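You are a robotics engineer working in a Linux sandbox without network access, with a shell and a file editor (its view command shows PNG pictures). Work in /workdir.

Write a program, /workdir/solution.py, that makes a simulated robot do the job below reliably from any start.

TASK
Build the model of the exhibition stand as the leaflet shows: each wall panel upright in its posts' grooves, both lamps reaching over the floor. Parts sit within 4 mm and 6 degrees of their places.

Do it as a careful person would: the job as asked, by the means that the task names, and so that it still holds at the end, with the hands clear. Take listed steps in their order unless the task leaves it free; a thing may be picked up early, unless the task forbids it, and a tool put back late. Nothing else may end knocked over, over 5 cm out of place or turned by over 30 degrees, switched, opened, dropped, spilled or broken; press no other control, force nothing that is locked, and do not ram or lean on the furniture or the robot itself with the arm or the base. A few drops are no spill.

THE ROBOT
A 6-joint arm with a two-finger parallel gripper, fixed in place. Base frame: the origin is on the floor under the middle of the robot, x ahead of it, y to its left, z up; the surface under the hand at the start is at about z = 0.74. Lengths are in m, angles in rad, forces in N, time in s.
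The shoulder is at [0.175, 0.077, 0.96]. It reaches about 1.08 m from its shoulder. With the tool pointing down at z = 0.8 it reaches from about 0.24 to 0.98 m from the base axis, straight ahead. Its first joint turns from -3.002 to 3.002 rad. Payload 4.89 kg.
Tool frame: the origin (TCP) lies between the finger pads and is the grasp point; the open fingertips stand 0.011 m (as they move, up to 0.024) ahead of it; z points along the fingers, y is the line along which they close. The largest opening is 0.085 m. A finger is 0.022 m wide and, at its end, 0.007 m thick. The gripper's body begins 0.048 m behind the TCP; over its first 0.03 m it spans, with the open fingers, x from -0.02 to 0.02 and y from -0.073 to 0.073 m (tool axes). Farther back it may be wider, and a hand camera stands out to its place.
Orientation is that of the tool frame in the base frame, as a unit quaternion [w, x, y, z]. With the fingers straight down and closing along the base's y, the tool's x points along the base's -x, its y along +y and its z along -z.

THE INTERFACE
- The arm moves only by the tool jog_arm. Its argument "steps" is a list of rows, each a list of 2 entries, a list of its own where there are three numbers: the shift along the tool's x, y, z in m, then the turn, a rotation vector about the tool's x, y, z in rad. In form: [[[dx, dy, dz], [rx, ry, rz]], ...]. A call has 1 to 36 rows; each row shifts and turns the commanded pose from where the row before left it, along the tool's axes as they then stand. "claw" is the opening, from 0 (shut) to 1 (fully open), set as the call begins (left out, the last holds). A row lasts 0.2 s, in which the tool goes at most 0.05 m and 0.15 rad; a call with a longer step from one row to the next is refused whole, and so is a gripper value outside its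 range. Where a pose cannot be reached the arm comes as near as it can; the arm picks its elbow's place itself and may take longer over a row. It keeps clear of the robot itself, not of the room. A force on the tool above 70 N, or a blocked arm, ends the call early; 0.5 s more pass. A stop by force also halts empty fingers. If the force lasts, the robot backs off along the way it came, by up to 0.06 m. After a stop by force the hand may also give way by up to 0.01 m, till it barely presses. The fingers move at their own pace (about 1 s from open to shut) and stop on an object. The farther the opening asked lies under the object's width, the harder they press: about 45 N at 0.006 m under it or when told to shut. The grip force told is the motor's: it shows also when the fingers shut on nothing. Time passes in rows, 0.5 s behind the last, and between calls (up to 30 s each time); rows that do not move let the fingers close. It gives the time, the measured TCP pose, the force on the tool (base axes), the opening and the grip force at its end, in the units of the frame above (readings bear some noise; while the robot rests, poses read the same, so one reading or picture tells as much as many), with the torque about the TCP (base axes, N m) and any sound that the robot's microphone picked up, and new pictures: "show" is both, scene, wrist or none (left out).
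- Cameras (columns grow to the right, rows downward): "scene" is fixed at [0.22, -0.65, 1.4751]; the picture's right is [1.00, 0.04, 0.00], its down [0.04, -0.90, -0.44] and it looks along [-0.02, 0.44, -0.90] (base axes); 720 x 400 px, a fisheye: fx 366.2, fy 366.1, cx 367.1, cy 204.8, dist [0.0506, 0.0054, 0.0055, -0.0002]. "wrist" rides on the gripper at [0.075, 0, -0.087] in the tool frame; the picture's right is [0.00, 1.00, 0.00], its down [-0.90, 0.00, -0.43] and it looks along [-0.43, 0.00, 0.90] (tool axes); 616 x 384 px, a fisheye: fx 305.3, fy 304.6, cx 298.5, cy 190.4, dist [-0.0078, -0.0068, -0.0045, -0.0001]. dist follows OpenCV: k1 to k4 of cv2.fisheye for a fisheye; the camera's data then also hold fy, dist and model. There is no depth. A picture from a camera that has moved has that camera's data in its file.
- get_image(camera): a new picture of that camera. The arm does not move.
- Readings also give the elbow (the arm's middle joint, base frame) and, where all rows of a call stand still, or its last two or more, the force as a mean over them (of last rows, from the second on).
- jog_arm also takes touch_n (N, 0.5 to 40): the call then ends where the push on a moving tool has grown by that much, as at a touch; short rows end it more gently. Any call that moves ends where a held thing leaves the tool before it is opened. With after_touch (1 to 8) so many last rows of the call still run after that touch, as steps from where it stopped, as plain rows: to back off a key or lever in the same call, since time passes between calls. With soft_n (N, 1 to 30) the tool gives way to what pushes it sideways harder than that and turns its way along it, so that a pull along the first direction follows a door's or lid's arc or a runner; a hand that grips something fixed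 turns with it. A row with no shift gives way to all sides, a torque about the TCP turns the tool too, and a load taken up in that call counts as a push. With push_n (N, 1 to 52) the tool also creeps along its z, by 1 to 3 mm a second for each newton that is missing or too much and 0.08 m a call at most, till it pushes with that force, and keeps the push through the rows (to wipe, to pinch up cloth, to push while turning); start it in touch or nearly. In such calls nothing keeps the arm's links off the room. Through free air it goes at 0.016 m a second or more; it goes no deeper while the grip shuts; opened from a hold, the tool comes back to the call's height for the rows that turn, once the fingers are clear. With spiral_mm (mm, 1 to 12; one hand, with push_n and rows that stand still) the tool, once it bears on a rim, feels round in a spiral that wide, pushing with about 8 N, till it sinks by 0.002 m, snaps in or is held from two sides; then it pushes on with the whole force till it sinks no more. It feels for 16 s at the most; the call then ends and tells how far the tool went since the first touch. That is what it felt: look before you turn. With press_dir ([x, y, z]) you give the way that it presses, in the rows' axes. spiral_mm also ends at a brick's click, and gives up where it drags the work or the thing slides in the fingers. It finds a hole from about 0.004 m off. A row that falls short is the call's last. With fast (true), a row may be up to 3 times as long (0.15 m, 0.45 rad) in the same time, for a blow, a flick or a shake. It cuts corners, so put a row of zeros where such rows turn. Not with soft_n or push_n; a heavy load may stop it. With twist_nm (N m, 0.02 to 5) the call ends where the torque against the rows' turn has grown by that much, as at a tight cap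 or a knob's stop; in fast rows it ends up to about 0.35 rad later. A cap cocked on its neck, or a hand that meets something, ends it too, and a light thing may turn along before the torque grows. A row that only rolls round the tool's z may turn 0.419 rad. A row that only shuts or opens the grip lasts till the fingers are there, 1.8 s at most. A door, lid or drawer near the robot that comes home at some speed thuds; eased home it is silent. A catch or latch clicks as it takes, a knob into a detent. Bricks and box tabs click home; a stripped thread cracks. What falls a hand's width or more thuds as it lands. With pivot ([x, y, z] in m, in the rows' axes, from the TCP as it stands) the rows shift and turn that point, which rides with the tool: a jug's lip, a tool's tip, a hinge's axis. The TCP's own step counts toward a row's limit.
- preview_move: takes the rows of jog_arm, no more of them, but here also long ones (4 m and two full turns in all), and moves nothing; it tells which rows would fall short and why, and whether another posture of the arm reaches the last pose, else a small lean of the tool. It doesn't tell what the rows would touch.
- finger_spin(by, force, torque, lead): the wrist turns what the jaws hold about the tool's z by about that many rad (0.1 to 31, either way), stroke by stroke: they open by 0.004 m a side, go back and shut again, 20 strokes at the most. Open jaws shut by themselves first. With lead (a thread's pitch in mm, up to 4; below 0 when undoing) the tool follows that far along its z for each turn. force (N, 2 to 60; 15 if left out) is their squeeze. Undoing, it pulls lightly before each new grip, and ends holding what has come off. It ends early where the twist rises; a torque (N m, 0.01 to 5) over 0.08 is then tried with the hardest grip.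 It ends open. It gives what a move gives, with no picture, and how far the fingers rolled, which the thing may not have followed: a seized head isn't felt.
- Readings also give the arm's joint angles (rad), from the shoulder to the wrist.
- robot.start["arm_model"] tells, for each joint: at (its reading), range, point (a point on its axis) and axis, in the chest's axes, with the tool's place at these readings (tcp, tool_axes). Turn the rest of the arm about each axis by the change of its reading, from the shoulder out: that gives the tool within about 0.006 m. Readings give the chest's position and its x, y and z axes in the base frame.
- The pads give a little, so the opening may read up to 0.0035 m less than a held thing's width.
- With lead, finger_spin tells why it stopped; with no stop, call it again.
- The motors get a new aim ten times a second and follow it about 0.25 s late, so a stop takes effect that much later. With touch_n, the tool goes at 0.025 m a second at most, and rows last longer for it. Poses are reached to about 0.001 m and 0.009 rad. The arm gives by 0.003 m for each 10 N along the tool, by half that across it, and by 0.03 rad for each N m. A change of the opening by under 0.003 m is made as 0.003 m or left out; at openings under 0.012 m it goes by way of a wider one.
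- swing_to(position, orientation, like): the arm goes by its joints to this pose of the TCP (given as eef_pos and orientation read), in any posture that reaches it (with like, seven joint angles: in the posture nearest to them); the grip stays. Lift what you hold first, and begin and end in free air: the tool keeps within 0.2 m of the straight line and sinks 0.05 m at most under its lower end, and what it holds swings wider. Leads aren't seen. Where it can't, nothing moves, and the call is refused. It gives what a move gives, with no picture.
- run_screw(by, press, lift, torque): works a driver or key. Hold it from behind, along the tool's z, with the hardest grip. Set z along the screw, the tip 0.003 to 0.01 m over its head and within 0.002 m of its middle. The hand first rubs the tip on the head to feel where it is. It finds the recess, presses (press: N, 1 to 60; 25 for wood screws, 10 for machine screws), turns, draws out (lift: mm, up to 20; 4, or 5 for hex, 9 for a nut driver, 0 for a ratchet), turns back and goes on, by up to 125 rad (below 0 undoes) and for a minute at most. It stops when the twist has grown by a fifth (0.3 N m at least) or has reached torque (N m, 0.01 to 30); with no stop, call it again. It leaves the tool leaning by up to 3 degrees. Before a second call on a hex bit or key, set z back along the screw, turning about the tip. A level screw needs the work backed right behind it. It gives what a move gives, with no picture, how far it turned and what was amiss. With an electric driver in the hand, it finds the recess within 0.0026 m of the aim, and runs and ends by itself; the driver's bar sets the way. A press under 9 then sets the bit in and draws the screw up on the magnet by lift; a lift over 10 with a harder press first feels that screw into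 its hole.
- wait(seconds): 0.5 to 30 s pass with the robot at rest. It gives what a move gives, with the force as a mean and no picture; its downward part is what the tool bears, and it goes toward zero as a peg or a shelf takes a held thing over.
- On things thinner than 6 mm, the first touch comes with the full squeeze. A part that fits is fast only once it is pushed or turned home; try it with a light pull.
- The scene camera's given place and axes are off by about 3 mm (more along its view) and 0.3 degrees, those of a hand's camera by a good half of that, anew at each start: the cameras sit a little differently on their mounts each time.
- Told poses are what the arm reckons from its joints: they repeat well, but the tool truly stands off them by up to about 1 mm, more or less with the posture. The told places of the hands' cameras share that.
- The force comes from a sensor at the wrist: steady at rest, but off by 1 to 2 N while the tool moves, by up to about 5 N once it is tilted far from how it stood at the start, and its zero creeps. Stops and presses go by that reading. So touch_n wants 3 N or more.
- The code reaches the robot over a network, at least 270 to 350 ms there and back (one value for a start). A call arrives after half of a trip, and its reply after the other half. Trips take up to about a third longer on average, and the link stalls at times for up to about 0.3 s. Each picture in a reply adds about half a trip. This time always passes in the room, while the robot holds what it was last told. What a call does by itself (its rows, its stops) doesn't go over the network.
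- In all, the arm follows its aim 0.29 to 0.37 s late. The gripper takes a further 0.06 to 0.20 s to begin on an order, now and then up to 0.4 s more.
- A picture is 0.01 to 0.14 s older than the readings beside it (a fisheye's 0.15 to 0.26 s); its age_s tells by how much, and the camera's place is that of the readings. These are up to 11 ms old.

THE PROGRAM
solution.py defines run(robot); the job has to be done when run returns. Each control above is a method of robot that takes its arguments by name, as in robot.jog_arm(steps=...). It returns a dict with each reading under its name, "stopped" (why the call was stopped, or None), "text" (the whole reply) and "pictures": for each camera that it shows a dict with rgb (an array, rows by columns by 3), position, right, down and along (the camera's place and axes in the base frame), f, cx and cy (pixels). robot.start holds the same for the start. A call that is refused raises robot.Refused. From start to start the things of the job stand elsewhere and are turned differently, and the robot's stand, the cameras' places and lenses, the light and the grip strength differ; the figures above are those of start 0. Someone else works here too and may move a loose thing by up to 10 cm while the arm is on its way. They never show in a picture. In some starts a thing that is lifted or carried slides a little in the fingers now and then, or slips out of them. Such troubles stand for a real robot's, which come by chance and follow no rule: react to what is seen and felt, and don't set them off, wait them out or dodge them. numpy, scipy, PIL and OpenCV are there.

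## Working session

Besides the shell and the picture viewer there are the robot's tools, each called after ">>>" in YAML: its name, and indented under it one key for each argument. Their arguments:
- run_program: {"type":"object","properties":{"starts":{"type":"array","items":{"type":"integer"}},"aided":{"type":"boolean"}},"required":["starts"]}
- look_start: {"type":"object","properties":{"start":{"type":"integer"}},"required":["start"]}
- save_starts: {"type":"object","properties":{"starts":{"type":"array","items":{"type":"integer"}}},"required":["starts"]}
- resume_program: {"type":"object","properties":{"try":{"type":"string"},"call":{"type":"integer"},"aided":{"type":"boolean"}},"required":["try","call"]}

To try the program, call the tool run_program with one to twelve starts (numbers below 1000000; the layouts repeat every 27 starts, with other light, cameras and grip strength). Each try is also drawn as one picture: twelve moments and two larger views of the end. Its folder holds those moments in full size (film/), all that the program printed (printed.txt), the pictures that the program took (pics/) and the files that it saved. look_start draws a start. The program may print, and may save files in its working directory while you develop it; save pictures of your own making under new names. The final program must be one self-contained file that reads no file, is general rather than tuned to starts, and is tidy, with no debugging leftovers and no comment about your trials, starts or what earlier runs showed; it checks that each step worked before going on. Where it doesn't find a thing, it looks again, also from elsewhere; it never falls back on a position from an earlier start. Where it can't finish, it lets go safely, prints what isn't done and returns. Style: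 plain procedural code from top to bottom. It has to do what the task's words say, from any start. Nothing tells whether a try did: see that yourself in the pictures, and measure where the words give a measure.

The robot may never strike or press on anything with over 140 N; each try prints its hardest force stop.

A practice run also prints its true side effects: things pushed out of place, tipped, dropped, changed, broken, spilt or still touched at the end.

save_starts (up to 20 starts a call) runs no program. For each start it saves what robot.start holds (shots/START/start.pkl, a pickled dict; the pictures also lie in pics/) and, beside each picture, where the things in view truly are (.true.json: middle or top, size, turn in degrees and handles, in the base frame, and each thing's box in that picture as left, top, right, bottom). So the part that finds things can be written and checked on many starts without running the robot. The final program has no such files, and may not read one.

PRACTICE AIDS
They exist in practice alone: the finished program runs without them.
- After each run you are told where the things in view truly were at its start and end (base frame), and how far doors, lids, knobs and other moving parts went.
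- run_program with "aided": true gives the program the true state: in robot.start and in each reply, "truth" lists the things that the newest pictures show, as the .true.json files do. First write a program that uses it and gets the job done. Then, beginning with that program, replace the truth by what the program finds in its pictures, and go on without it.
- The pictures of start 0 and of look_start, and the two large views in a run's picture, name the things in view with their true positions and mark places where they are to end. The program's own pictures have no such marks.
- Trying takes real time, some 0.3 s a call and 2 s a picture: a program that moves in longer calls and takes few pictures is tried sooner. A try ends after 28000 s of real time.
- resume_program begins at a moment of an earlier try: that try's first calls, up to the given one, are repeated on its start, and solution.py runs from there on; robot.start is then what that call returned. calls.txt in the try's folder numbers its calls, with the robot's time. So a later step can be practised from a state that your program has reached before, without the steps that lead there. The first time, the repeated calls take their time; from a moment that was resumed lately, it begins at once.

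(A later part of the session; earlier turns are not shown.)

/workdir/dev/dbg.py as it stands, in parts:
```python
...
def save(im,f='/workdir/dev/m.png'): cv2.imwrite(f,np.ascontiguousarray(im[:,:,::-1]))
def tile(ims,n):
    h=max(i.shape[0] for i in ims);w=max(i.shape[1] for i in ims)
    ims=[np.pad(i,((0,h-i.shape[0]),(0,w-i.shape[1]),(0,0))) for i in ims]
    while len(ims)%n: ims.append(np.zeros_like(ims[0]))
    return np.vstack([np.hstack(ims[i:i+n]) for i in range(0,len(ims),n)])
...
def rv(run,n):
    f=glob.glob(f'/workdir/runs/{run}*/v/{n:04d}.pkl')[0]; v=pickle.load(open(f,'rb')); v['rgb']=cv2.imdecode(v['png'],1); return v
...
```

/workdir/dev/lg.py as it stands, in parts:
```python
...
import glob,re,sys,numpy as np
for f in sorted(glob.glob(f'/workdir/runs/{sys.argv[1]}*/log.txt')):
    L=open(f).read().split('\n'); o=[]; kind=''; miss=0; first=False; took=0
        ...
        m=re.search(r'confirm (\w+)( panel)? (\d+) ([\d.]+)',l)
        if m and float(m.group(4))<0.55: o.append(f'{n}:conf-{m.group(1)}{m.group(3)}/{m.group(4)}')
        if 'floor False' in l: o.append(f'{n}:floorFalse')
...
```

>>> run_program:
  starts: [400,401,402,403,404,405,406,407,408,409,410,411]

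```text
start 400: the program ran to its end; ended at 1003 s after 342 calls; force stops 0; side effects: none; picture: runs/036_start400/film.png
truly, at the start (base frame, m): model floor middle [0.612, 0.522, 0.754], turned -42.0 degrees; grooved post middle [0.739, 0.343, 0.821], turned -45.0 degrees; grooved post middle [0.774, 0.308, 0.821], turned -45.0 degrees; grooved post middle [0.774, 0.378, 0.821], turned -45.0 degrees; grooved post middle [0.81, 0.343, 0.821], turned -45.0 degrees; grooved post middle [0.81, 0.414, 0.821], turned -45.0 degrees; grooved post middle [0.845, 0.378, 0.821], turned -45.0 degrees; white wall panel middle [0.277, 0.659, 0.804], turned -45.0 degrees; orange wall panel middle [0.32, 0.701, 0.804], turned -45.0 degrees; teal wall panel middle [0.362, 0.744, 0.804], turned -45.0 degrees; purple wall panel middle [0.402, 0.784, 0.804], turned -45.0 degrees; model counter middle [0.622, 0.224, 0.766], turned -133.0 degrees; model plinth middle [0.726, 0.222, 0.765], turned 5.0 degrees; model tower middle [0.883, 0.512, 0.778], turned -147.0 degrees; model table middle [0.692, 0.281, 0.769], turned 136.0 degrees; fascia beam middle [0.496, 0.357, 0.751], turned -54.0 degrees
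truly, at the end (base frame, m): model floor middle [0.612, 0.522, 0.754], turned -42.0 degrees; grooved post middle [0.639, 0.621, 0.823], turned 48.0 degrees; grooved post middle [0.448, 0.545, 0.823], turned 48.0 degrees; grooved post middle [0.571, 0.682, 0.823], turned -42.0 degrees; grooved post middle [0.654, 0.361, 0.823], turned -42.0 degrees; grooved post middle [0.777, 0.499, 0.823], turned -42.0 degrees; grooved post middle [0.708, 0.56, 0.823], turned -42.0 degrees; white wall panel middle [0.674, 0.591, 0.828], turned 138.0 degrees; orange wall panel middle [0.743, 0.529, 0.828], turned 138.0 degrees; teal wall panel middle [0.606, 0.651, 0.828], turned 138.0 degrees; purple wall panel middle [0.509, 0.613, 0.828], turned 48.0 degrees; model counter middle [0.635, 0.442, 0.788], turned 138.0 degrees; model plinth middle [0.568, 0.608, 0.787], turned -42.0 degrees; model tower middle [0.699, 0.491, 0.8], turned -132.0 degrees; model table middle [0.555, 0.526, 0.791], turned -177.0 degrees; fascia beam middle [0.551, 0.453, 0.9], turned -42.0 degrees
The stand is built.

start 401: the program ran to its end; ended at 1191 s after 428 calls; force stops 0; side effects: none; picture: runs/036_start401/film.png
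truly, at the start (base frame, m): model floor middle [0.317, 0.631, 0.754], turned 146.0 degrees; grooved post middle [0.491, 0.449, 0.821], turned -45.0 degrees; grooved post middle [0.527, 0.414, 0.821], turned -45.0 degrees; grooved post middle [0.527, 0.485, 0.821], turned -45.0 degrees; grooved post middle [0.562, 0.449, 0.821], turned -45.0 degrees; grooved post middle [0.562, 0.52, 0.821], turned -45.0 degrees; grooved post middle [0.597, 0.485, 0.821], turned -45.0 degrees; white wall panel middle [0.029, 0.765, 0.804], turned -45.0 degrees; orange wall panel middle [0.072, 0.807, 0.804], turned -45.0 degrees; teal wall panel middle [0.114, 0.85, 0.804], turned -45.0 degrees; purple wall panel middle [0.154, 0.89, 0.804], turned -45.0 degrees; model counter middle [0.49, 0.251, 0.766], turned -54.0 degrees; model plinth middle [0.655, 0.478, 0.765], turned -129.0 degrees; model tower middle [0.668, 0.235, 0.778], turned 172.0 degrees; model table middle [0.514, 0.165, 0.769], turned -97.0 degrees; fascia beam middle [0.241, 0.429, 0.751], turned -49.0 degrees
truly, at the end (base frame, m): model floor middle [0.317, 0.631, 0.754], turned 146.0 degrees; grooved post middle [0.227, 0.581, 0.823], turned 56.0 degrees; grooved post middle [0.379, 0.477, 0.823], turned 56.0 degrees; grooved post middle [0.151, 0.633, 0.823], turned -34.0 degrees; grooved post middle [0.303, 0.529, 0.823], turned -34.0 degrees; grooved post middle [0.255, 0.785, 0.823], turned -34.0 degrees; grooved post middle [0.483, 0.629, 0.823], turned -34.0 degrees; white wall panel middle [0.265, 0.555, 0.828], turned -34.0 degrees; orange wall panel middle [0.189, 0.607, 0.828], turned -34.0 degrees; teal wall panel middle [0.341, 0.503, 0.828], turned 146.0 degrees; purple wall panel middle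 [0.431, 0.553, 0.828], turned -124.0 degrees; model counter middle [0.285, 0.708, 0.788], turned 145.0 degrees; model plinth middle [0.372, 0.551, 0.787], turned 146.0 degrees; model tower middle [0.227, 0.65, 0.8], turned -124.0 degrees; model table middle [0.374, 0.634, 0.791], turned -42.0 degrees; fascia beam middle [0.369, 0.707, 0.9], turned -34.0 degrees
Trouble: the post slipped out of the fingers.
Trouble: the post was not where it had been.
Trouble: the lamp was not where it had been.
The stand is built.

start 402: the program ran to its end; ended at 980 s after 324 calls; force stops 0; side effects: none; picture: runs/036_start402/film.png
truly, at the start (base frame, m): model floor middle [0.385, 0.675, 0.754], turned -48.0 degrees; grooved post middle [0.562, 0.449, 0.821], turned -45.0 degrees; grooved post middle [0.598, 0.414, 0.821], turned -45.0 degrees; grooved post middle [0.598, 0.484, 0.821], turned -45.0 degrees; grooved post middle [0.633, 0.449, 0.821], turned -45.0 degrees; grooved post middle [0.633, 0.52, 0.821], turned -45.0 degrees; grooved post middle [0.668, 0.484, 0.821], turned -45.0 degrees; white wall panel middle [0.1, 0.765, 0.804], turned -45.0 degrees; orange wall panel middle [0.143, 0.807, 0.804], turned -45.0 degrees; teal wall panel middle [0.185, 0.85, 0.804], turned -45.0 degrees; purple wall panel middle [0.225, 0.89, 0.804], turned -45.0 degrees; model counter middle [0.703, 0.551, 0.766], turned 165.0 degrees; model plinth middle [0.795, 0.682, 0.765], turned -85.0 degrees; model tower middle [0.696, 0.399, 0.778], turned -135.0 degrees; model table middle [0.507, 0.245, 0.769], turned -46.0 degrees; fascia beam middle [0.209, 0.561, 0.751], turned -44.0 degrees
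truly, at the end (base frame, m): model floor middle [0.385, 0.675, 0.754], turned -48.0 degrees; grooved post middle [0.546, 0.636, 0.823], turned 42.0 degrees; grooved post middle [0.411, 0.511, 0.823], turned -48.0 degrees; grooved post middle [0.484, 0.704, 0.823], turned -48.0 degrees; grooved post middle [0.224, 0.715, 0.823], turned -48.0 degrees; grooved post middle [0.36, 0.839, 0.823], turned -48.0 degrees; grooved post middle [0.422, 0.771, 0.823], turned -47.0 degrees; white wall panel middle [0.454, 0.737, 0.828], turned -48.0 degrees; orange wall panel middle [0.516, 0.669, 0.828], turned -47.0 degrees; teal wall panel middle [0.392, 0.805, 0.828], turned -47.0 degrees; purple wall panel middle [0.292, 0.777, 0.828], turned -137.0 degrees; model counter middle [0.399, 0.593, 0.788], turned -48.0 degrees; model plinth middle [0.35, 0.765, 0.787], turned -138.0 degrees; model tower middle [0.469, 0.636, 0.8], turned 133.0 degrees; model table middle [0.329, 0.685, 0.791], turned 29.0 degrees; fascia beam middle [0.201, 0.542, 0.751], turned -38.0 degrees
Trouble: the post slipped out of the fingers.
Trouble: the beam slipped out of the fingers.
Trouble: there is no way to bring the beam to its place.
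Trouble: there is no way to bring the beam to its place.
Trouble: there is no way to bring the beam to its place.
Trouble: there is no way to bring the beam to its place.
Trouble: there is no way to bring the beam to its place.
Not done: beam.

start 403: the program ran to its end; ended at 924 s after 326 calls; force stops 0; side effects: none; picture: runs/036_start403/film.png
truly, at the start (base frame, m): model floor middle [0.653, -0.035, 0.754], turned 101.0 degrees; grooved post middle [0.615, -0.28, 0.821], turned -90.0 degrees; grooved post middle [0.615, -0.33, 0.821], turned -90.0 degrees; grooved post middle [0.665, -0.28, 0.821], turned -90.0 degrees; grooved post middle [0.665, -0.33, 0.821], turned -90.0 degrees; grooved post middle [0.715, -0.28, 0.821], turned -90.0 degrees; grooved post middle [0.715, -0.33, 0.821], turned -90.0 degrees; white wall panel middle [0.512, 0.27, 0.804], turned -90.0 degrees; orange wall panel middle [0.572, 0.27, 0.804], turned -90.0 degrees; teal wall panel middle [0.632, 0.27, 0.804], turned -90.0 degrees; purple wall panel middle [0.688, 0.27, 0.804], turned -90.0 degrees; model counter middle [0.693, -0.372, 0.766], turned -167.0 degrees; model plinth middle [0.663, -0.509, 0.765], turned 82.0 degrees; model tower middle [0.437, -0.307, 0.778], turned 5.0 degrees; model table middle [0.542, -0.303, 0.769], turned -175.0 degrees; fascia beam middle [0.438, 0.005, 0.751], turned -93.0 degrees
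truly, at the end (base frame, m): model floor middle [0.653, -0.035, 0.754], turned 101.0 degrees; grooved post middle [0.572, -0.097, 0.823], turned 11.0 degrees; grooved post middle [0.537, 0.083, 0.823], turned 11.0 degrees; grooved post middle [0.589, -0.188, 0.823], turned -79.0 degrees; grooved post middle [0.554, -0.007, 0.823], turned -79.0 degrees; grooved post middle [0.77, -0.153, 0.823], turned -79.0 degrees; grooved post middle [0.717, 0.118, 0.823], turned -79.0 degrees; white wall panel middle [0.563, -0.051, 0.828], turned -79.0 degrees; orange wall panel middle [0.546, 0.038, 0.828], turned -79.0 degrees; teal wall panel middle [0.58, -0.142, 0.828], turned 101.0 degrees; purple wall panel middle [0.68, -0.17, 0.828], turned 11.0 degrees; model counter middle [0.684, 0.043, 0.788], turned 101.0 degrees; model plinth middle [0.636, -0.13, 0.787], turned -169.0 degrees; model tower middle [0.603, 0.042, 0.8], turned 11.0 degrees; model table middle [0.696, -0.072, 0.791], turned -165.0 degrees; fascia beam middle [0.743, -0.018, 0.9], turned 101.0 degrees
Trouble: the lamp was not where it had been.
The stand is built.

start 404: the program ran to its end; ended at 1249 s after 466 calls; force stops 0; side effects: none; picture: runs/036_start404/film.png
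truly, at the start (base frame, m): model floor middle [0.43, 0.638, 0.754], turned -45.0 degrees; grooved post middle [0.598, 0.484, 0.821], turned -45.0 degrees; grooved post middle [0.633, 0.449, 0.821], turned -45.0 degrees; grooved post middle [0.633, 0.52, 0.821], turned -45.0 degrees; grooved post middle [0.668, 0.484, 0.821], turned -45.0 degrees; grooved post middle [0.668, 0.555, 0.821], turned -45.0 degrees; grooved post middle [0.704, 0.52, 0.821], turned -45.0 degrees; white wall panel middle [0.136, 0.8, 0.804], turned -45.0 degrees; orange wall panel middle [0.178, 0.843, 0.804], turned -45.0 degrees; teal wall panel middle [0.221, 0.885, 0.804], turned -45.0 degrees; purple wall panel middle [0.26, 0.925, 0.804], turned -45.0 degrees; model counter middle [0.476, 0.401, 0.766], turned -121.0 degrees; model plinth middle [0.571, 0.262, 0.765], turned 103.0 degrees; model tower middle [0.708, 0.619, 0.778], turned -122.0 degrees; model table middle [0.678, 0.392, 0.769], turned -103.0 degrees; fascia beam middle [0.304, 0.507, 0.751], turned -47.0 degrees
truly, at the end (base frame, m): model floor middle [0.43, 0.638, 0.754], turned -45.0 degrees; grooved post middle [0.592, 0.606, 0.823], turned 45.0 degrees; grooved post middle [0.463, 0.475, 0.823], turned 45.0 degrees; grooved post middle [0.527, 0.671, 0.823], turned -45.0 degrees; grooved post middle [0.267, 0.67, 0.823], turned -45.0 degrees; grooved post middle [0.397, 0.8, 0.823], turned -45.0 degrees; grooved post middle [0.462, 0.735, 0.823], turned -45.0 degrees; white wall panel middle [0.495, 0.703, 0.828], turned -45.0 degrees; orange wall panel middle [0.56, 0.639, 0.828], turned 135.0 degrees; teal wall panel middle [0.43, 0.768, 0.828], turned -45.0 degrees; purple wall panel middle [0.331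, 0.734, 0.828], turned -135.0 degrees; model counter middle [0.447, 0.556, 0.788], turned 135.0 degrees; model plinth middle [0.39, 0.726, 0.787], turned -45.0 degrees; model tower middle [0.515, 0.602, 0.8], turned 45.0 degrees; model table middle [0.373, 0.644, 0.791], turned -172.0 degrees; fascia beam middle [0.365, 0.572, 0.9], turned -45.0 degrees
Trouble: the plinth slipped out of the fingers.
Trouble: the table does not go in.
The stand is built.

start 405: the program ran to its end; ended at 906 s after 321 calls; force stops 0; side effects: none; picture: runs/036_start405/film.png
truly, at the start (base frame, m): model floor middle [0.42, -0.409, 0.754], turned -149.0 degrees; grooved post middle [0.237, -0.562, 0.821], turned -135.0 degrees; grooved post middle [0.202, -0.597, 0.821], turned -135.0 degrees; grooved post middle [0.272, -0.597, 0.821], turned -135.0 degrees; grooved post middle [0.237, -0.633, 0.821], turned -135.0 degrees; grooved post middle [0.308, -0.633, 0.821], turned -135.0 degrees; grooved post middle [0.272, -0.668, 0.821], turned -135.0 degrees; white wall panel middle [0.553, -0.1, 0.804], turned -135.0 degrees; orange wall panel middle [0.595, -0.143, 0.804], turned -135.0 degrees; teal wall panel middle [0.638, -0.185, 0.804], turned -135.0 degrees; purple wall panel middle [0.678, -0.225, 0.804], turned -135.0 degrees; model counter middle [0.052, -0.652, 0.766], turned 25.0 degrees; model plinth middle [0.391, -0.717, 0.765], turned 29.0 degrees; model tower middle [0.181, -0.492, 0.778], turned 121.0 degrees; model table middle [0.216, -0.75, 0.769], turned 48.0 degrees; fascia beam middle [0.231, -0.306, 0.751], turned -131.0 degrees
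truly, at the end (base frame, m): model floor middle [0.42, -0.409, 0.754], turned -149.0 degrees; grooved post middle [0.35, -0.559, 0.823], turned 121.0 degrees; grooved post middle [0.49, -0.259, 0.823], turned 31.0 degrees; grooved post middle [0.428, -0.511, 0.823], turned -149.0 degrees; grooved post middle [0.254, -0.402, 0.823], turned 121.0 degrees; grooved post middle [0.586, -0.416, 0.823], turned -149.0 degrees; grooved post middle [0.507, -0.464, 0.823], turned 31.0 degrees; white wall panel middle [0.469, -0.487, 0.828], turned 31.0 degrees; orange wall panel middle [0.39, -0.535, 0.828], turned 31.0 degrees; teal wall panel middle [0.547, -0.44, 0.828], turned -149.0 degrees; purple wall panel middle [0.538, -0.339, 0.828], turned -59.0 degrees; model counter middle [0.337, -0.407, 0.788], turned 31.0 degrees; model plinth middle [0.515, -0.392, 0.787], turned 121.0 degrees; model tower middle [0.365, -0.483, 0.8], turned -149.0 degrees; model table middle [0.44, -0.355, 0.791], turned -14.0 degrees; fascia beam middle [0.372, -0.33, 0.9], turned 31.0 degrees
The stand is built.

start 406: the program ran to its end; ended at 994 s after 352 calls; force stops 0; side effects: none; picture: runs/036_start406/film.png
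truly, at the start (base frame, m): model floor middle [0.504, 0.555, 0.754], turned -45.0 degrees; grooved post middle [0.668, 0.414, 0.821], turned -45.0 degrees; grooved post middle [0.704, 0.378, 0.821], turned -45.0 degrees; grooved post middle [0.704, 0.449, 0.821], turned -45.0 degrees; grooved post middle [0.739, 0.414, 0.821], turned -45.0 degrees; grooved post middle [0.739, 0.484, 0.821], turned -45.0 degrees; grooved post middle [0.774, 0.449, 0.821], turned -45.0 degrees; white wall panel middle [0.206, 0.73, 0.804], turned -45.0 degrees; orange wall panel middle [0.249, 0.772, 0.804], turned -45.0 degrees; teal wall panel middle [0.291, 0.815, 0.804], turned -45.0 degrees; purple wall panel middle [0.331, 0.854, 0.804], turned -45.0 degrees; model counter middle [0.588, 0.319, 0.766], turned 40.0 degrees; model plinth middle [0.77, 0.335, 0.765], turned 94.0 degrees; model tower middle [0.582, 0.241, 0.778], turned -53.0 degrees; model table middle [0.808, 0.202, 0.769], turned 108.0 degrees; fascia beam middle [0.373, 0.462, 0.751], turned -51.0 degrees
truly, at the end (base frame, m): model floor middle [0.504, 0.555, 0.754], turned -45.0 degrees; grooved post middle [0.602, 0.587, 0.823], turned 45.0 degrees; grooved post middle [0.536, 0.392, 0.823], turned 45.0 degrees; grooved post middle [0.667, 0.522, 0.823], turned -45.0 degrees; grooved post middle [0.342, 0.589, 0.823], turned -45.0 degrees; grooved post middle [0.473, 0.718, 0.823], turned -45.0 degrees; grooved post middle [0.537, 0.652, 0.823], turned -45.0 degrees; white wall panel middle [0.569, 0.62, 0.828], turned 135.0 degrees; orange wall panel middle [0.634, 0.555, 0.828], turned 135.0 degrees; teal wall panel middle [0.505, 0.684, 0.828], turned -45.0 degrees; purple wall panel middle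 [0.407, 0.653, 0.828], turned -135.0 degrees; model counter middle [0.521, 0.474, 0.788], turned -46.0 degrees; model plinth middle [0.466, 0.644, 0.787], turned 44.0 degrees; model tower middle [0.589, 0.519, 0.8], turned 45.0 degrees; model table middle [0.447, 0.562, 0.791], turned 160.0 degrees; fascia beam middle [0.439, 0.49, 0.9], turned 135.0 degrees
The stand is built.

start 407: the program ran to its end; ended at 1168 s after 387 calls; force stops 0; side effects: none; picture: runs/036_start407/film.png
truly, at the start (base frame, m): model floor middle [0.546, 0.641, 0.754], turned -52.0 degrees; grooved post middle [0.704, 0.449, 0.821], turned -45.0 degrees; grooved post middle [0.739, 0.414, 0.821], turned -45.0 degrees; grooved post middle [0.739, 0.484, 0.821], turned -45.0 degrees; grooved post middle [0.774, 0.449, 0.821], turned -45.0 degrees; grooved post middle [0.774, 0.52, 0.821], turned -45.0 degrees; grooved post middle [0.81, 0.484, 0.821], turned -45.0 degrees; white wall panel middle [0.242, 0.765, 0.804], turned -45.0 degrees; orange wall panel middle [0.284, 0.807, 0.804], turned -45.0 degrees; teal wall panel middle [0.327, 0.85, 0.804], turned -45.0 degrees; purple wall panel middle [0.366, 0.89, 0.804], turned -45.0 degrees; model counter middle [0.689, 0.341, 0.766], turned -120.0 degrees; model plinth middle [0.567, 0.304, 0.765], turned -37.0 degrees; model tower middle [0.36, 0.525, 0.778], turned -59.0 degrees; model table middle [0.555, 0.361, 0.769], turned 147.0 degrees; fascia beam middle [0.431, 0.524, 0.751], turned -45.0 degrees
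truly, at the end (base frame, m): model floor middle [0.522, 0.61, 0.754], turned -52.0 degrees; grooved post middle [0.679, 0.559, 0.823], turned 38.0 degrees; grooved post middle [0.535, 0.444, 0.823], turned 38.0 degrees; grooved post middle [0.622, 0.631, 0.823], turned -52.0 degrees; grooved post middle [0.364, 0.661, 0.823], turned -52.0 degrees; grooved post middle [0.508, 0.775, 0.823], turned -52.0 degrees; grooved post middle [0.565, 0.703, 0.823], turned -52.0 degrees; white wall panel middle [0.594, 0.667, 0.828], turned -52.0 degrees; orange wall panel middle [0.651, 0.595, 0.828], turned 128.0 degrees; teal wall panel middle [0.537, 0.739, 0.828], turned -52.0 degrees; purple wall panel middle [0.437, 0.718, 0.828], turned -142.0 degrees; model counter middle [0.529, 0.527, 0.788], turned 128.0 degrees; model plinth middle [0.493, 0.702, 0.787], turned 128.0 degrees; model tower middle [0.602, 0.564, 0.8], turned -52.0 degrees; model table middle [0.466, 0.623, 0.791], turned -176.0 degrees; fascia beam middle [0.449, 0.553, 0.9], turned -52.0 degrees
Trouble: the arm did not arrive: it fell short.
The stand is built.

start 408: the program ran to its end; ended at 928 s after 316 calls; force stops 0; side effects: none; picture: runs/036_start408/film.png
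truly, at the start (base frame, m): model floor middle [0.546, 0.585, 0.754], turned -51.0 degrees; grooved post middle [0.668, 0.414, 0.821], turned -45.0 degrees; grooved post middle [0.704, 0.378, 0.821], turned -45.0 degrees; grooved post middle [0.704, 0.449, 0.821], turned -45.0 degrees; grooved post middle [0.739, 0.414, 0.821], turned -45.0 degrees; grooved post middle [0.739, 0.484, 0.821], turned -45.0 degrees; grooved post middle [0.774, 0.449, 0.821], turned -45.0 degrees; white wall panel middle [0.206, 0.73, 0.804], turned -45.0 degrees; orange wall panel middle [0.249, 0.772, 0.804], turned -45.0 degrees; teal wall panel middle [0.291, 0.815, 0.804], turned -45.0 degrees; purple wall panel middle [0.331, 0.854, 0.804], turned -45.0 degrees; model counter middle [0.856, 0.273, 0.766], turned 77.0 degrees; model plinth middle [0.549, 0.297, 0.765], turned -75.0 degrees; model tower middle [0.729, 0.225, 0.778], turned 142.0 degrees; model table middle [0.5, 0.378, 0.769], turned -73.0 degrees; fascia beam middle [0.317, 0.516, 0.751], turned 138.0 degrees
truly, at the end (base frame, m): model floor middle [0.546, 0.585, 0.754], turned -51.0 degrees; grooved post middle [0.704, 0.536, 0.823], turned 39.0 degrees; grooved post middle [0.562, 0.42, 0.823], turned 39.0 degrees; grooved post middle [0.646, 0.607, 0.823], turned -51.0 degrees; grooved post middle [0.387, 0.633, 0.823], turned -51.0 degrees; grooved post middle [0.53, 0.75, 0.823], turned -51.0 degrees; grooved post middle [0.588, 0.679, 0.823], turned -51.0 degrees; white wall panel middle [0.617, 0.643, 0.828], turned -51.0 degrees; orange wall panel middle [0.676, 0.572, 0.828], turned 129.0 degrees; teal wall panel middle [0.559, 0.714, 0.828], turned -51.0 degrees; purple wall panel middle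 [0.458, 0.691, 0.828], turned -141.0 degrees; model counter middle [0.555, 0.502, 0.788], turned -51.0 degrees; model plinth middle [0.516, 0.676, 0.787], turned 39.0 degrees; model tower middle [0.627, 0.541, 0.8], turned 129.0 degrees; model table middle [0.49, 0.597, 0.791], turned -40.0 degrees; fascia beam middle [0.475, 0.526, 0.9], turned 129.0 degrees
The stand is built.

start 409: the program ran to its end; ended at 952 s after 357 calls; force stops 0; side effects: none; picture: runs/036_start409/film.png
truly, at the start (base frame, m): model floor middle [0.535, 0.572, 0.754], turned -43.0 degrees; grooved post middle [0.703, 0.379, 0.821], turned -45.0 degrees; grooved post middle [0.739, 0.343, 0.821], turned -45.0 degrees; grooved post middle [0.739, 0.414, 0.821], turned -45.0 degrees; grooved post middle [0.774, 0.379, 0.821], turned -45.0 degrees; grooved post middle [0.774, 0.449, 0.821], turned -45.0 degrees; grooved post middle [0.809, 0.414, 0.821], turned -45.0 degrees; white wall panel middle [0.242, 0.694, 0.804], turned -45.0 degrees; orange wall panel middle [0.284, 0.737, 0.804], turned -45.0 degrees; teal wall panel middle [0.326, 0.779, 0.804], turned -45.0 degrees; purple wall panel middle [0.366, 0.819, 0.804], turned -45.0 degrees; model counter middle [0.889, 0.26, 0.766], turned -101.0 degrees; model plinth middle [0.841, 0.617, 0.765], turned -96.0 degrees; model tower middle [0.848, 0.337, 0.778], turned -143.0 degrees; model table middle [0.682, 0.136, 0.769], turned 112.0 degrees; fascia beam middle [0.423, 0.448, 0.751], turned 137.0 degrees
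truly, at the end (base frame, m): model floor middle [0.535, 0.572, 0.754], turned -43.0 degrees; grooved post middle [0.631, 0.608, 0.823], turned 47.0 degrees; grooved post middle [0.571, 0.411, 0.823], turned 46.0 degrees; grooved post middle [0.698, 0.544, 0.823], turned -43.0 degrees; grooved post middle [0.371, 0.601, 0.823], turned -43.0 degrees; grooved post middle [0.498, 0.734, 0.823], turned -43.0 degrees; grooved post middle [0.565, 0.671, 0.823], turned -44.0 degrees; white wall panel middle [0.598, 0.639, 0.828], turned 136.0 degrees; orange wall panel middle [0.665, 0.576, 0.828], turned 136.0 degrees; teal wall panel middle [0.532, 0.702, 0.828], turned -44.0 degrees; purple wall panel middle [0.434, 0.667, 0.828], turned -133.0 degrees; model counter middle [0.555, 0.492, 0.788], turned 136.0 degrees; model plinth middle [0.493, 0.659, 0.787], turned -133.0 degrees; model tower middle [0.62, 0.539, 0.8], turned 137.0 degrees; model table middle [0.478, 0.578, 0.791], turned 152.0 degrees; fascia beam middle [0.471, 0.505, 0.9], turned -43.0 degrees
The stand is built.

start 410: the program ran to its end; ended at 1063 s after 380 calls; force stops 0; side effects: none; picture: runs/036_start410/film.png
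truly, at the start (base frame, m): model floor middle [0.485, 0.671, 0.754], turned -46.0 degrees; grooved post middle [0.668, 0.485, 0.821], turned -45.0 degrees; grooved post middle [0.703, 0.449, 0.821], turned -45.0 degrees; grooved post middle [0.703, 0.52, 0.821], turned -45.0 degrees; grooved post middle [0.739, 0.485, 0.821], turned -45.0 degrees; grooved post middle [0.739, 0.555, 0.821], turned -45.0 degrees; grooved post middle [0.774, 0.52, 0.821], turned -45.0 degrees; white wall panel middle [0.206, 0.8, 0.804], turned -45.0 degrees; orange wall panel middle [0.249, 0.843, 0.804], turned -45.0 degrees; teal wall panel middle [0.291, 0.885, 0.804], turned -45.0 degrees; purple wall panel middle [0.331, 0.925, 0.804], turned -45.0 degrees; model counter middle [0.734, 0.245, 0.766], turned 69.0 degrees; model plinth middle [0.763, 0.404, 0.765], turned 102.0 degrees; model tower middle [0.617, 0.401, 0.778], turned 90.0 degrees; model table middle [0.569, 0.349, 0.769], turned -31.0 degrees; fascia beam middle [0.359, 0.552, 0.751], turned 144.0 degrees
truly, at the end (base frame, m): model floor middle [0.476, 0.632, 0.754], turned -45.0 degrees; grooved post middle [0.638, 0.599, 0.823], turned 45.0 degrees; grooved post middle [0.508, 0.469, 0.823], turned 45.0 degrees; grooved post middle [0.574, 0.664, 0.823], turned -45.0 degrees; grooved post middle [0.313, 0.665, 0.823], turned -46.0 degrees; grooved post middle [0.444, 0.795, 0.823], turned -45.0 degrees; grooved post middle [0.509, 0.729, 0.823], turned -45.0 degrees; white wall panel middle [0.542, 0.696, 0.828], turned -46.0 degrees; orange wall panel middle [0.607, 0.631, 0.828], turned -45.0 degrees; teal wall panel middle [0.476, 0.762, 0.828], turned -45.0 degrees; purple wall panel middle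 [0.38, 0.73, 0.828], turned -135.0 degrees; model counter middle [0.493, 0.551, 0.788], turned -45.0 degrees; model plinth middle [0.437, 0.72, 0.787], turned 45.0 degrees; model tower middle [0.561, 0.596, 0.8], turned 135.0 degrees; model table middle [0.419, 0.639, 0.791], turned 15.0 degrees; fascia beam middle [0.41, 0.567, 0.9], turned 135.0 degrees
The stand is built.

start 411: the program ran to its end; ended at 1153 s after 388 calls; force stops 0; side effects: none; picture: runs/036_start411/film.png
truly, at the start (base frame, m): model floor middle [0.594, 0.594, 0.754], turned -47.0 degrees; grooved post middle [0.739, 0.414, 0.821], turned -45.0 degrees; grooved post middle [0.774, 0.378, 0.821], turned -45.0 degrees; grooved post middle [0.774, 0.449, 0.821], turned -45.0 degrees; grooved post middle [0.81, 0.414, 0.821], turned -45.0 degrees; grooved post middle [0.81, 0.484, 0.821], turned -45.0 degrees; grooved post middle [0.845, 0.449, 0.821], turned -45.0 degrees; white wall panel middle [0.277, 0.73, 0.804], turned -45.0 degrees; orange wall panel middle [0.32, 0.772, 0.804], turned -45.0 degrees; teal wall panel middle [0.362, 0.815, 0.804], turned -45.0 degrees; purple wall panel middle [0.402, 0.854, 0.804], turned -45.0 degrees; model counter middle [0.667, 0.337, 0.766], turned -105.0 degrees; model plinth middle [0.406, 0.54, 0.765], turned 35.0 degrees; model tower middle [0.933, 0.423, 0.778], turned -50.0 degrees; model table middle [0.513, 0.428, 0.769], turned 136.0 degrees; fascia beam middle [0.436, 0.434, 0.751], turned -46.0 degrees
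truly, at the end (base frame, m): model floor middle [0.567, 0.565, 0.754], turned -47.0 degrees; grooved post middle [0.602, 0.661, 0.823], turned 43.0 degrees; grooved post middle [0.728, 0.528, 0.823], turned -47.0 degrees; grooved post middle [0.539, 0.728, 0.823], turned -47.0 degrees; grooved post middle [0.665, 0.595, 0.823], turned -46.0 degrees; grooved post middle [0.405, 0.602, 0.823], turned 43.0 degrees; grooved post middle [0.595, 0.402, 0.823], turned -47.0 degrees; white wall panel middle [0.634, 0.629, 0.828], turned 133.0 degrees; orange wall panel middle [0.697, 0.561, 0.828], turned 133.0 degrees; teal wall panel middle [0.571, 0.695, 0.828], turned -47.0 degrees; purple wall panel middle [0.471, 0.665, 0.828], turned -137.0 degrees; model counter middle [0.582, 0.483, 0.788], turned 134.0 degrees; model plinth middle [0.53, 0.654, 0.787], turned 134.0 degrees; model tower middle [0.651, 0.527, 0.8], turned -47.0 degrees; model table middle [0.51, 0.573, 0.791], turned -179.0 degrees; fascia beam middle [0.5, 0.502, 0.9], turned -46.0 degrees
Trouble: the table was not where it had been.
Trouble: the arm did not arrive: it fell short.
The stand is built.
```

```bash
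cd /workdir/dev; python3 lg.py 036 900; ls /workdir/runs/036_start400 /workdir/runs/036_start400/film
```

```text
036_start400 [342] END 1481 takes 18 | 18:conf-post8/0.19 18:conf-post8/0.17 18:conf-post8/0.13 18:conf-post8/0.21 18:conf-post8/0.19 18:conf-post8/0.18 18:conf-post8/0.17 18:conf-post8/0.13 18:conf-post8/0.23 18:conf-post8/0.23 18:conf-white8/0.16 18:conf-purple8/0.19
036_start401 [428] END 1677 takes 21 | 18:conf-post8/0.07 18:conf-post8/0.13 18:conf-post8/0.12 18:conf-post8/0.2 18:conf-post8/0.18 18:conf-post8/0.11 18:conf-post8/0.07 18:conf-post8/0.13 18:conf-post8/0.24 18:conf-post8/0.27 18:conf-white8/0.13 18:conf-purple8/0.15 83:tablemiss4 137:plinthmiss3 200:STOP( stopped in row 10: the held thing left the tool; the comman) 200:: thud, thud 200:T(the post slipped out of the fingers) 203:conf-post3/0.15 204:postcost7.1 205:conf-post1/0.48 213:aside-post 224:conf-post1/0.42 227:conf-post3/0.47 227:T(the post was not where it had been) 391:conf-lamp1/0.15 394:conf-lamp3/0.23 394:T(the lamp was not where it had been)
036_start402 [324] END 1487 takes 18 | 18:conf-post8/0.18 18:conf-post8/0.2 18:conf-post8/0.08 18:conf-post8/0.22 18:conf-post8/0.2 18:conf-post8/0.18 18:conf-post8/0.19 18:conf-post8/0.15 18:conf-post8/0.22 18:conf-post8/0.22 18:conf-purple8/0.25 18:conf-white8/0.15 20:conf-plinth1/0.52 187:STOP( stopped in row 4: the held thing left the tool; the command) 187:T(the post slipped out of the fingers) 255:orangehold0.94/28/-0 320:STOP( stopped in row 6: the held thing left the tool; the command) 320:T(the beam slipped out of the fingers) 323:conf-beam3/0.34 323:T(there is no way to bring the beam to its plac) 323:T(there is no way to bring the beam to its plac) 323:T(there is no way to bring the beam to its plac) 323:T(there is no way to bring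 the beam to its plac) 323:T(there is no way to bring the beam to its plac)
036_start403 [326] END 1533 takes 18 | 18:conf-post8/0.13 18:conf-post8/0.23 18:conf-post8/0.09 18:conf-post8/0.2 18:conf-post8/0.18 18:conf-post8/0.12 18:conf-post8/0.1 18:conf-post8/0.13 18:conf-post8/0.16 18:conf-post8/0.14 18:conf-white8/0.12 18:conf-purple8/0.18 19:lampcost7.4 20:conf-lamp1/0.0 23:conf-lamp3/0.0 23:T(the lamp was not where it had been) 246:orangehold0.9/8/0
036_start404 [466] END 1852 takes 20 | 18:conf-post8/0.54 18:conf-post8/0.49 18:conf-post8/0.51 18:conf-post8/0.17 18:conf-post8/0.12 18:conf-post8/0.51 18:conf-post8/0.08 18:conf-post8/0.21 18:conf-post8/0.54 18:conf-post8/0.18 18:conf-post8/0.15 18:conf-post8/0.5 18:conf-post8/0.5 18:conf-post8/0.51 18:conf-post8/0.17 18:conf-post8/0.14 18:conf-post8/0.19 18:conf-post8/0.22 18:conf-post8/0.54 18:conf-white8/0.18 18:conf-purple8/0.14 26:STOP( stopped in row 27: the held thing left the tool; the comman) 26:: thud 26:T(the plinth slipped out of the fingers) 29:conf-plinth3/0.2 30:plinthcost6.4 35:aside-plinth 83:tablehold0.3/-0/-0 92:tablehold0.28/-1/0 98:tablehold0.24/1/-0 107:tablehold0.22/-0/-0 116:tablehold0.24/-0/0 125:tablehold0.29/1/-0 133:tablehold0.31/-0/-0 141:tablehold0.28/-0/0 149:tablehold0.22/-0/1 156:tablehold0.26/0/0 163:tablehold0.21/0/-1 170:tablehold0.24/-0/0 176:tablehold0.28/0/2 182:tablehold0.21/-0/-2 187
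036_start405 [321] END 1472 takes 17 | 18:conf-post8/0.12 18:conf-post8/0.23 18:conf-post8/0.19 18:conf-post8/0.12 18:conf-post8/0.12 18:conf-post8/0.17 18:conf-post8/0.16 18:conf-post8/0.2 18:conf-post8/0.11 18:conf-post8/0.16 18:conf-white8/0.18 18:conf-purple8/0.17 259:purplehold0.87/0/4
036_start406 [352] END 1513 takes 18 | 18:conf-post8/0.2 18:conf-post8/0.17 18:conf-post8/0.13 18:conf-post8/0.2 18:conf-post8/0.25 18:conf-post8/0.17 18:conf-post8/0.17 18:conf-post8/0.13 18:conf-post8/0.25 18:conf-post8/0.28 18:conf-purple8/0.17 18:conf-white8/0.33 19:lampcost6.8 25:aside-lamp 29:lamphold0.78/3/-0 251:whitehold0.94/17/-0 289:purplehold0.94/1/4
036_start407 [387] END 1799 takes 20 | 18:conf-post8/0.15 18:conf-post8/0.16 18:conf-post8/0.15 18:conf-post8/0.22 18:conf-post8/0.22 18:conf-post8/0.16 18:conf-post8/0.11 18:conf-post8/0.13 18:conf-post8/0.27 18:conf-post8/0.25 18:conf-purple8/0.17 18:conf-white8/0.23 19:lampcost9.1 25:aside-lamp 39:aside-beam 48:DRAW 366:T(the arm did not arrive: it fell short)
036_start408 [316] END 1387 takes 17 | 18:conf-post8/0.17 18:conf-post8/0.16 18:conf-post8/0.09 18:conf-post8/0.18 18:conf-post8/0.21 18:conf-post8/0.18 18:conf-post8/0.13 18:conf-post8/0.12 18:conf-post8/0.2 18:conf-post8/0.25 18:conf-purple8/0.16 18:conf-white8/0.18
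036_start409 [357] END 1371 takes 17 | 18:conf-post8/0.22 18:conf-post8/0.19 18:conf-post8/0.12 18:conf-post8/0.2 18:conf-post8/0.23 18:conf-post8/0.16 18:conf-post8/0.13 18:conf-post8/0.12 18:conf-post8/0.22 18:conf-post8/0.21 18:conf-white8/0.23 18:conf-purple8/0.17 208:postmiss3
036_start410 [380] END 1660 takes 18 | 18:conf-post8/0.23 18:conf-post8/0.18 18:conf-post8/0.15 18:conf-post8/0.2 18:conf-post8/0.21 18:conf-post8/0.15 18:conf-post8/0.22 18:conf-post8/0.13 18:conf-post8/0.25 18:conf-post8/0.31 18:conf-purple8/0.17 18:conf-white8/0.21 24:aside-beam 34:DRAW 76:plinthmiss2
036_start411 [388] END 1750 takes 21 | 18:conf-post8/0.16 18:conf-post8/0.17 18:conf-post8/0.2 18:conf-post8/0.19 18:conf-post8/0.22 18:conf-post8/0.17 18:conf-post8/0.22 18:conf-post8/0.16 18:conf-post8/0.21 18:conf-post8/0.23 18:conf-purple8/0.12 18:conf-purple8/0.12 18:conf-teal8/0.23 25:aside-plinth 34:towercost5.3 39:aside-tower 56:aside-table 64:DRAW 107:conf-table1/0.02 110:conf-table3/0.1 110:T(the table was not where it had been) 160:T(the arm did not arrive: it fell short)
/workdir/runs/036_start400:
c
calls.txt
film
film.png
jogs.txt
log.txt
pics
printed.txt
solution.py
v

/workdir/runs/036_start400/film:
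00_0s.png
01_27s.png
02_104s.png
03_133s.png
04_189s.png
05_241s.png
06_334s.png
07_415s.png
08_573s.png
09_714s.png
10_934s.png
11_1003s.png
```

View /workdir/runs/036_start402/film.png

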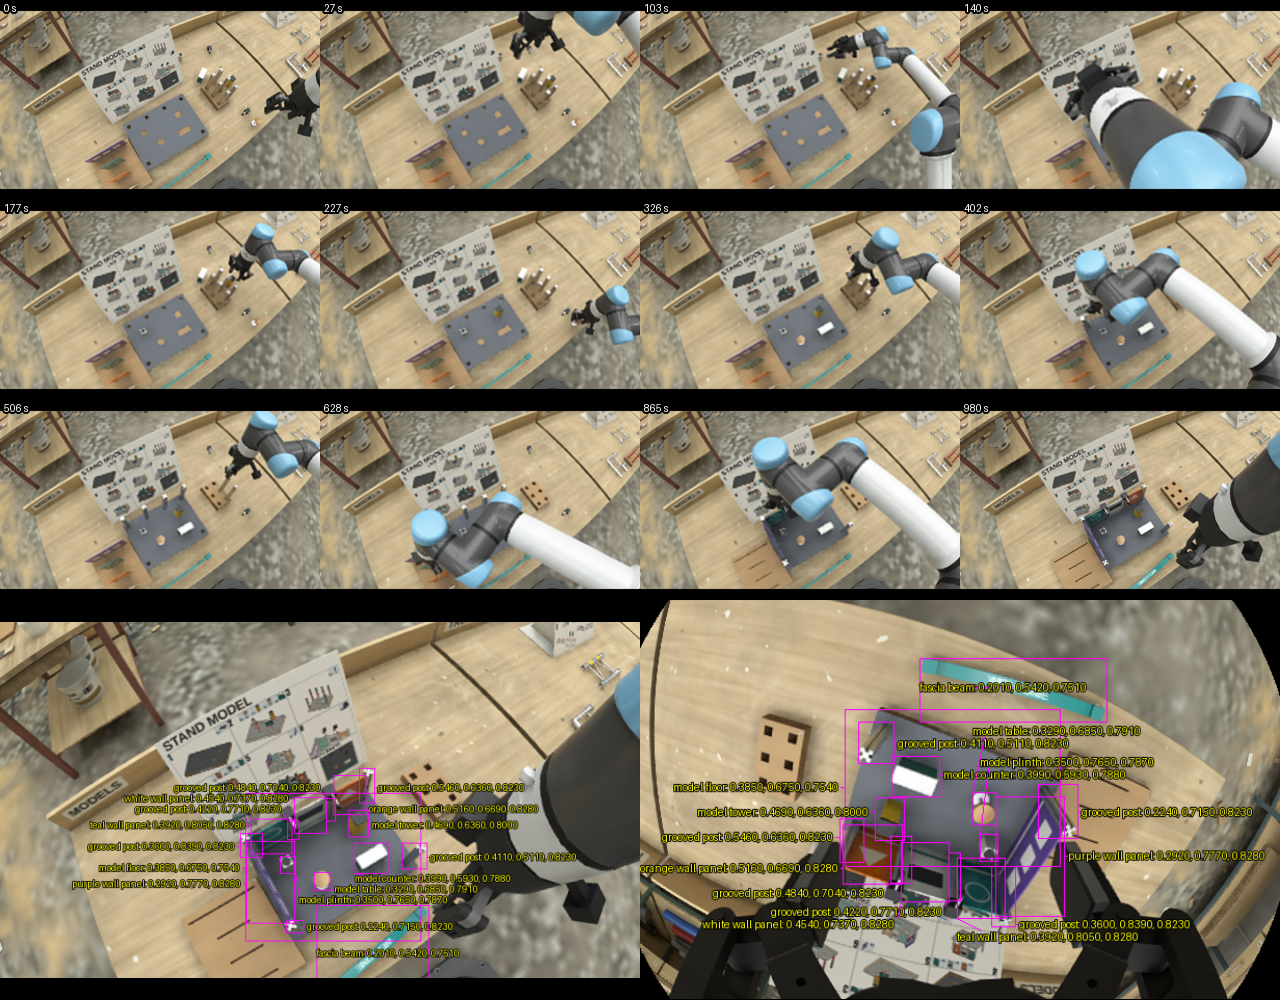

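```bash
cd /workdir/dev; sed -i 's/if m and float(m.group(4))<0.55:/if m and float(m.group(4))<0.55 and m.group(3)!="8":/' lg.py; R=/workdir/runs; awk -F'[][]' '$2>=74 && $2<=100' $R/036_start404/log.txt | cut -c1-170; echo ...; awk -F'[][]' '$2>=180 && $2<=215' $R/036_start404/log.txt | cut -c1-170; echo; awk -F'[][]' '$2>=360 && $2<=370' $R/036_start407/log.txt | cut -c1-170; awk '$1>=362 && $1<=368' $R/036_start407/jogs.txt; echo; awk -F'[][]' '$2>=154 && $2<=164' $R/036_start411/log.txt | cut -c1-170;  awk '$1>=156 && $1<=162' $R/036_start411/jogs.txt
```

```text
[74]   floor True 0.93 [ 0.09 -0.01 -0.5 ] [-0.03 -0.07 -0.06]
[74]   confirm tower 1 0.93 [-0.09  0.1  -0.82] [-0.07 -0.2   0.18]
[74] ===== ['table'] held None doubt [] 942 s
[75]   plan table 0.3 [-0.   -0.   58.95] [-127.28  127.28    0.  ] 0.052
[76]   confirm table 1 0.75 [-1.1   0.74 -0.42] [-0.01  0.01 -0.5 ]
[80]   took 33.6 [0.   0.04 0.04] [-0.03  0.    0.  ]
[83]   hold 0.3 [-1.39  0.32 -0.12] [ 0.02 -0.01 -0.01]
[83]   floor True 0.94 [-0.11 -0.08  0.42] [-0.01 -0.04  0.01]
[88]   steer 4 [-0.23  0.43  0.24] [ 0.52 -0.17  0.07]
[89]   POKE table False [-0.27  0.46  4.64] [ 0.42 -0.12  0.07] [0.7, 0.6, -0.5]
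[92]   hold 0.28 [ 0.87  0.54 -0.53] [-0.04  0.01  0.01]
[92]   floor True 0.87 [ 0.25 -0.3  -0.1 ] [-0.01  0.04 -0.02]
[94]   steer 1 [-0.13 -0.1  -0.05] [-0.27  0.03  0.08]
[95]   POKE table False [-0.47  0.1   5.15] [-0.27  0.03  0.08] [0.2, 0.4, 0.3]
[98]   hold 0.24 [-0.69 -0.07  0.59] [ 0.04 -0.    0.  ]
[98]   floor True 0.91 [ 0.05  0.4  -0.02] [0.   0.04 0.02]
...
[182]   hold 0.21 [ 1.24  0.49 -0.05] [ 0.01 -2.36 -0.  ]
[182]   floor True 0.91 [0.28 0.14 0.16] [-0.02 -0.02  0.04]
[185]   steer 2 [-0.05 -0.11  0.2 ] [ 0.29 -0.58  0.01]
[186]   POKE table False [-0.21 -0.09  4.4 ] [ 0.29 -0.58  0.01] [0.7, 0.8, -0.1]
[187]   TROUBLE in do_next the table does not go in
[187] ===== ['table'] held table doubt [] 1116 s
[187]   SET_DOWN table [677.  392.7 739.2] yaw 0.8 tilt [-0.  0.]
[190]   hold 0.26 [-1.19 -0.98 -0.69] [-0.03  1.52 -0.  ]
[192]   steer 1 [-0.31 -0.37  0.59] [-0.07 -0.08 -0.15]
[193]   POKE table True [-0.21 -0.47  1.19] [-0.07 -0.08 -0.15] [1.4, 1.1, 0.3]
[195]   confirm table 1 0.79 [-3.91 -4.73 -0.12] [-0.    0.01 -0.39]
[195] ===== ['table'] held None doubt [] 1135 s
[196]   plan table 0.4 [ 0.22 -0.37 58.94] [-153.61   88.69    6.71] 0.052
[197]   confirm table 1 0.76 [-0.3  -0.37  0.22] [ 0.02  0.03 -4.32]
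[201]   took 33.6 [-0.22  0.38  0.72] [ 0.01  0.01 -0.  ]
[204]   hold 0.68 [-0.2   0.47  0.09] [-0.09 -0.31  0.01]
[204]   floor True 0.96 [-0.16 -0.06  0.07] [ 0.01  0.12 -0.04]
[209]   steer 4 [-0.5  -0.2   0.19] [-0.18 -0.48 -0.27]
[210]   POKE table True [ 0.23 -0.2  -0.81] [-0.18 -0.48 -0.27] [1.0, 1.3, 0.0]
[212]   floor True 0.84 [ 0.13  0.29 -0.08] [-0.05 -0.02 -0.04]
[212]   confirm table 1 0.79 [ 0.16  0.2  -0.84] [ 0.16 -0.04 -0.28]
[212] ===== ['counter'] held None doubt [] 1165 s
[213]   plan counter 0.2 [ 0.   -0.   58.47] [-180.    0.    0.] 0.046
[214]   confirm counter 1 0.82 [-0.26 -0.55 -0.62] [-0.01  0.05 -0.18]

[362]   steer 3 [ 0.15  0.2  -0.43] [0.37 0.1  0.  ]
[363]   POKE beam False [ 0.01 -0.8   4.77] [0.32 0.2  0.1 ] [-0.9, -0.6, 2.3]
[366]   TROUBLE in do_next the arm did not arrive: it fell short
[366] ===== [] held None doubt ['beam'] 1745 s
[369]   confirm beam 3 0.78 [ 0.11 -2.44  4.46] [ 2.84 -1.88 -0.66]
[369] ===== ['beam'] held None doubt [] 1753 s
[370]   plan beam 0.3 [-60.     0.    28.16] [  0. 180.   0.] 0.028
362 1 {} [0.4861, 0.5067, 0.9346] [0.6, -0.2, 3.4] [0.56, 0.42, -0.12] 0.01 
363 20 {'touch_n': 8} [0.487, 0.5073, 0.9259] [-0.9, -0.6, 2.3] [0.26, 0.0, -0.02] 0.01 stopped in row 15: the force on the tool changed by as much 
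364 12 {'touch_n': 25} [0.4873, 0.5077, 0.9257] [-0.9, -2.0, 23.3] [0.25, 0.3, -0.03] 0.01 
365 1 {'claw': 0.3270588235294118} [0.4872, 0.5077, 0.9257] [-0.8, -0.6, 1.1] [0.1, -0.08, 0.02] 0.0276 
366 10 {'show': 'wrist'} [0.4863, 0.5063, 0.9647] [-1.1, -0.7, -0.3] [0.09, -0.15, 0.02] 0.0276 
367 14 {'show': 'wrist', 'claw': 1} [0.3929, 0.4737, 1.1206] [-0.5, 0.4, 0.2] [-0.05, -0.05, 0.01] 0.0852 
368 14 {'show': 'wrist', 'claw': 1} [0.5032, 0.473, 1.1206] [-1.1, 0.1, 0.4] [-0.02, -0.17, -0.01] 0.0852 

[154]   steer 1 [-0.17  0.19  0.03] [ 0.21  0.06 -0.1 ]
[158]   POKE post True [0.15 0.68 2.63] [ 0.31  0.02 -0.11] [-0.8, -0.6, 15.2]
[160]   TROUBLE in do_next the arm did not arrive: it fell short
[160] ===== ['post'] held None doubt ['post'] 1148 s
[163]   confirm post 3 0.71 [ 0.67  0.83 -0.44] [ 0.21 -0.04 -0.2 ]
[163] ===== ['post'] held None doubt [] 1156 s
[164]   plan post 0.3 [ -0.    0.  145.1] [  0. 180.   0.] 0.033
156 5 {'touch_n': 7} [0.538, 0.728, 0.897] [0.5, 1.1, -0.3] [-0.19, 0.09, -0.02] 0.016 
157 25 {'touch_n': 8} [0.5382, 0.728, 0.8952] [0.9, 0.9, -0.1] [-0.09, 0.11, 0.0] 0.016 stopped in row 8: the force on the tool changed by as much a
158 9 {'touch_n': 18} [0.5382, 0.7283, 0.8952] [-0.8, -0.6, 15.2] [-0.19, 0.17, -0.01] 0.016 
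159 1 {'claw': 0.3929411764705882} [0.5383, 0.7284, 0.8952] [0.6, 1.0, 0.2] [-0.13, 0.07, -0.01] 0.0333 
160 9 {'show': 'wrist'} [0.5348, 0.7247, 0.9354] [0.9, -0.2, 0.2] [0.0, 0.13, 0.0] 0.0333 
161 11 {'show': 'wrist', 'claw': 1} [0.4833, 0.6471, 1.0451] [1.0, 0.8, -0.1] [-0.12, 0.13, 0.0] 0.0851 
162 14 {'show': 'wrist', 'claw': 1} [0.5928, 0.6495, 1.0442] [0.1, 0.7, -0.7] [-0.11, 0.0, 0.0] 0.0851 
```

```bash
cd /workdir/dev; cat > lamps.py <<'E'
"""tiles, for each run, the pictures taken right after each lamp was let go"""
from dbg import *
import re
ims=[]
for d in sorted(glob.glob(f'/workdir/runs/{sys.argv[1]}*')):
    run=d.split('/')[-1]; L=open(d+'/log.txt').read()
    ns=[int(n) for n in re.findall(r'\[(\d+)\]   floor True[^\n]*\n\[\d+\]   confirm lamp 1',L)]
    v=rv(run,ns[-1]); im=(255*(v['rgb'][40:330,120:480]/255)**0.7).astype(np.uint8)
    cv2.putText(im,run[-3:],(5,20),0,0.7,(255,0,0),2); ims.append(im)
save(tile(ims,4))
E
python3 lamps.py 036
```

```text
(no output)
```

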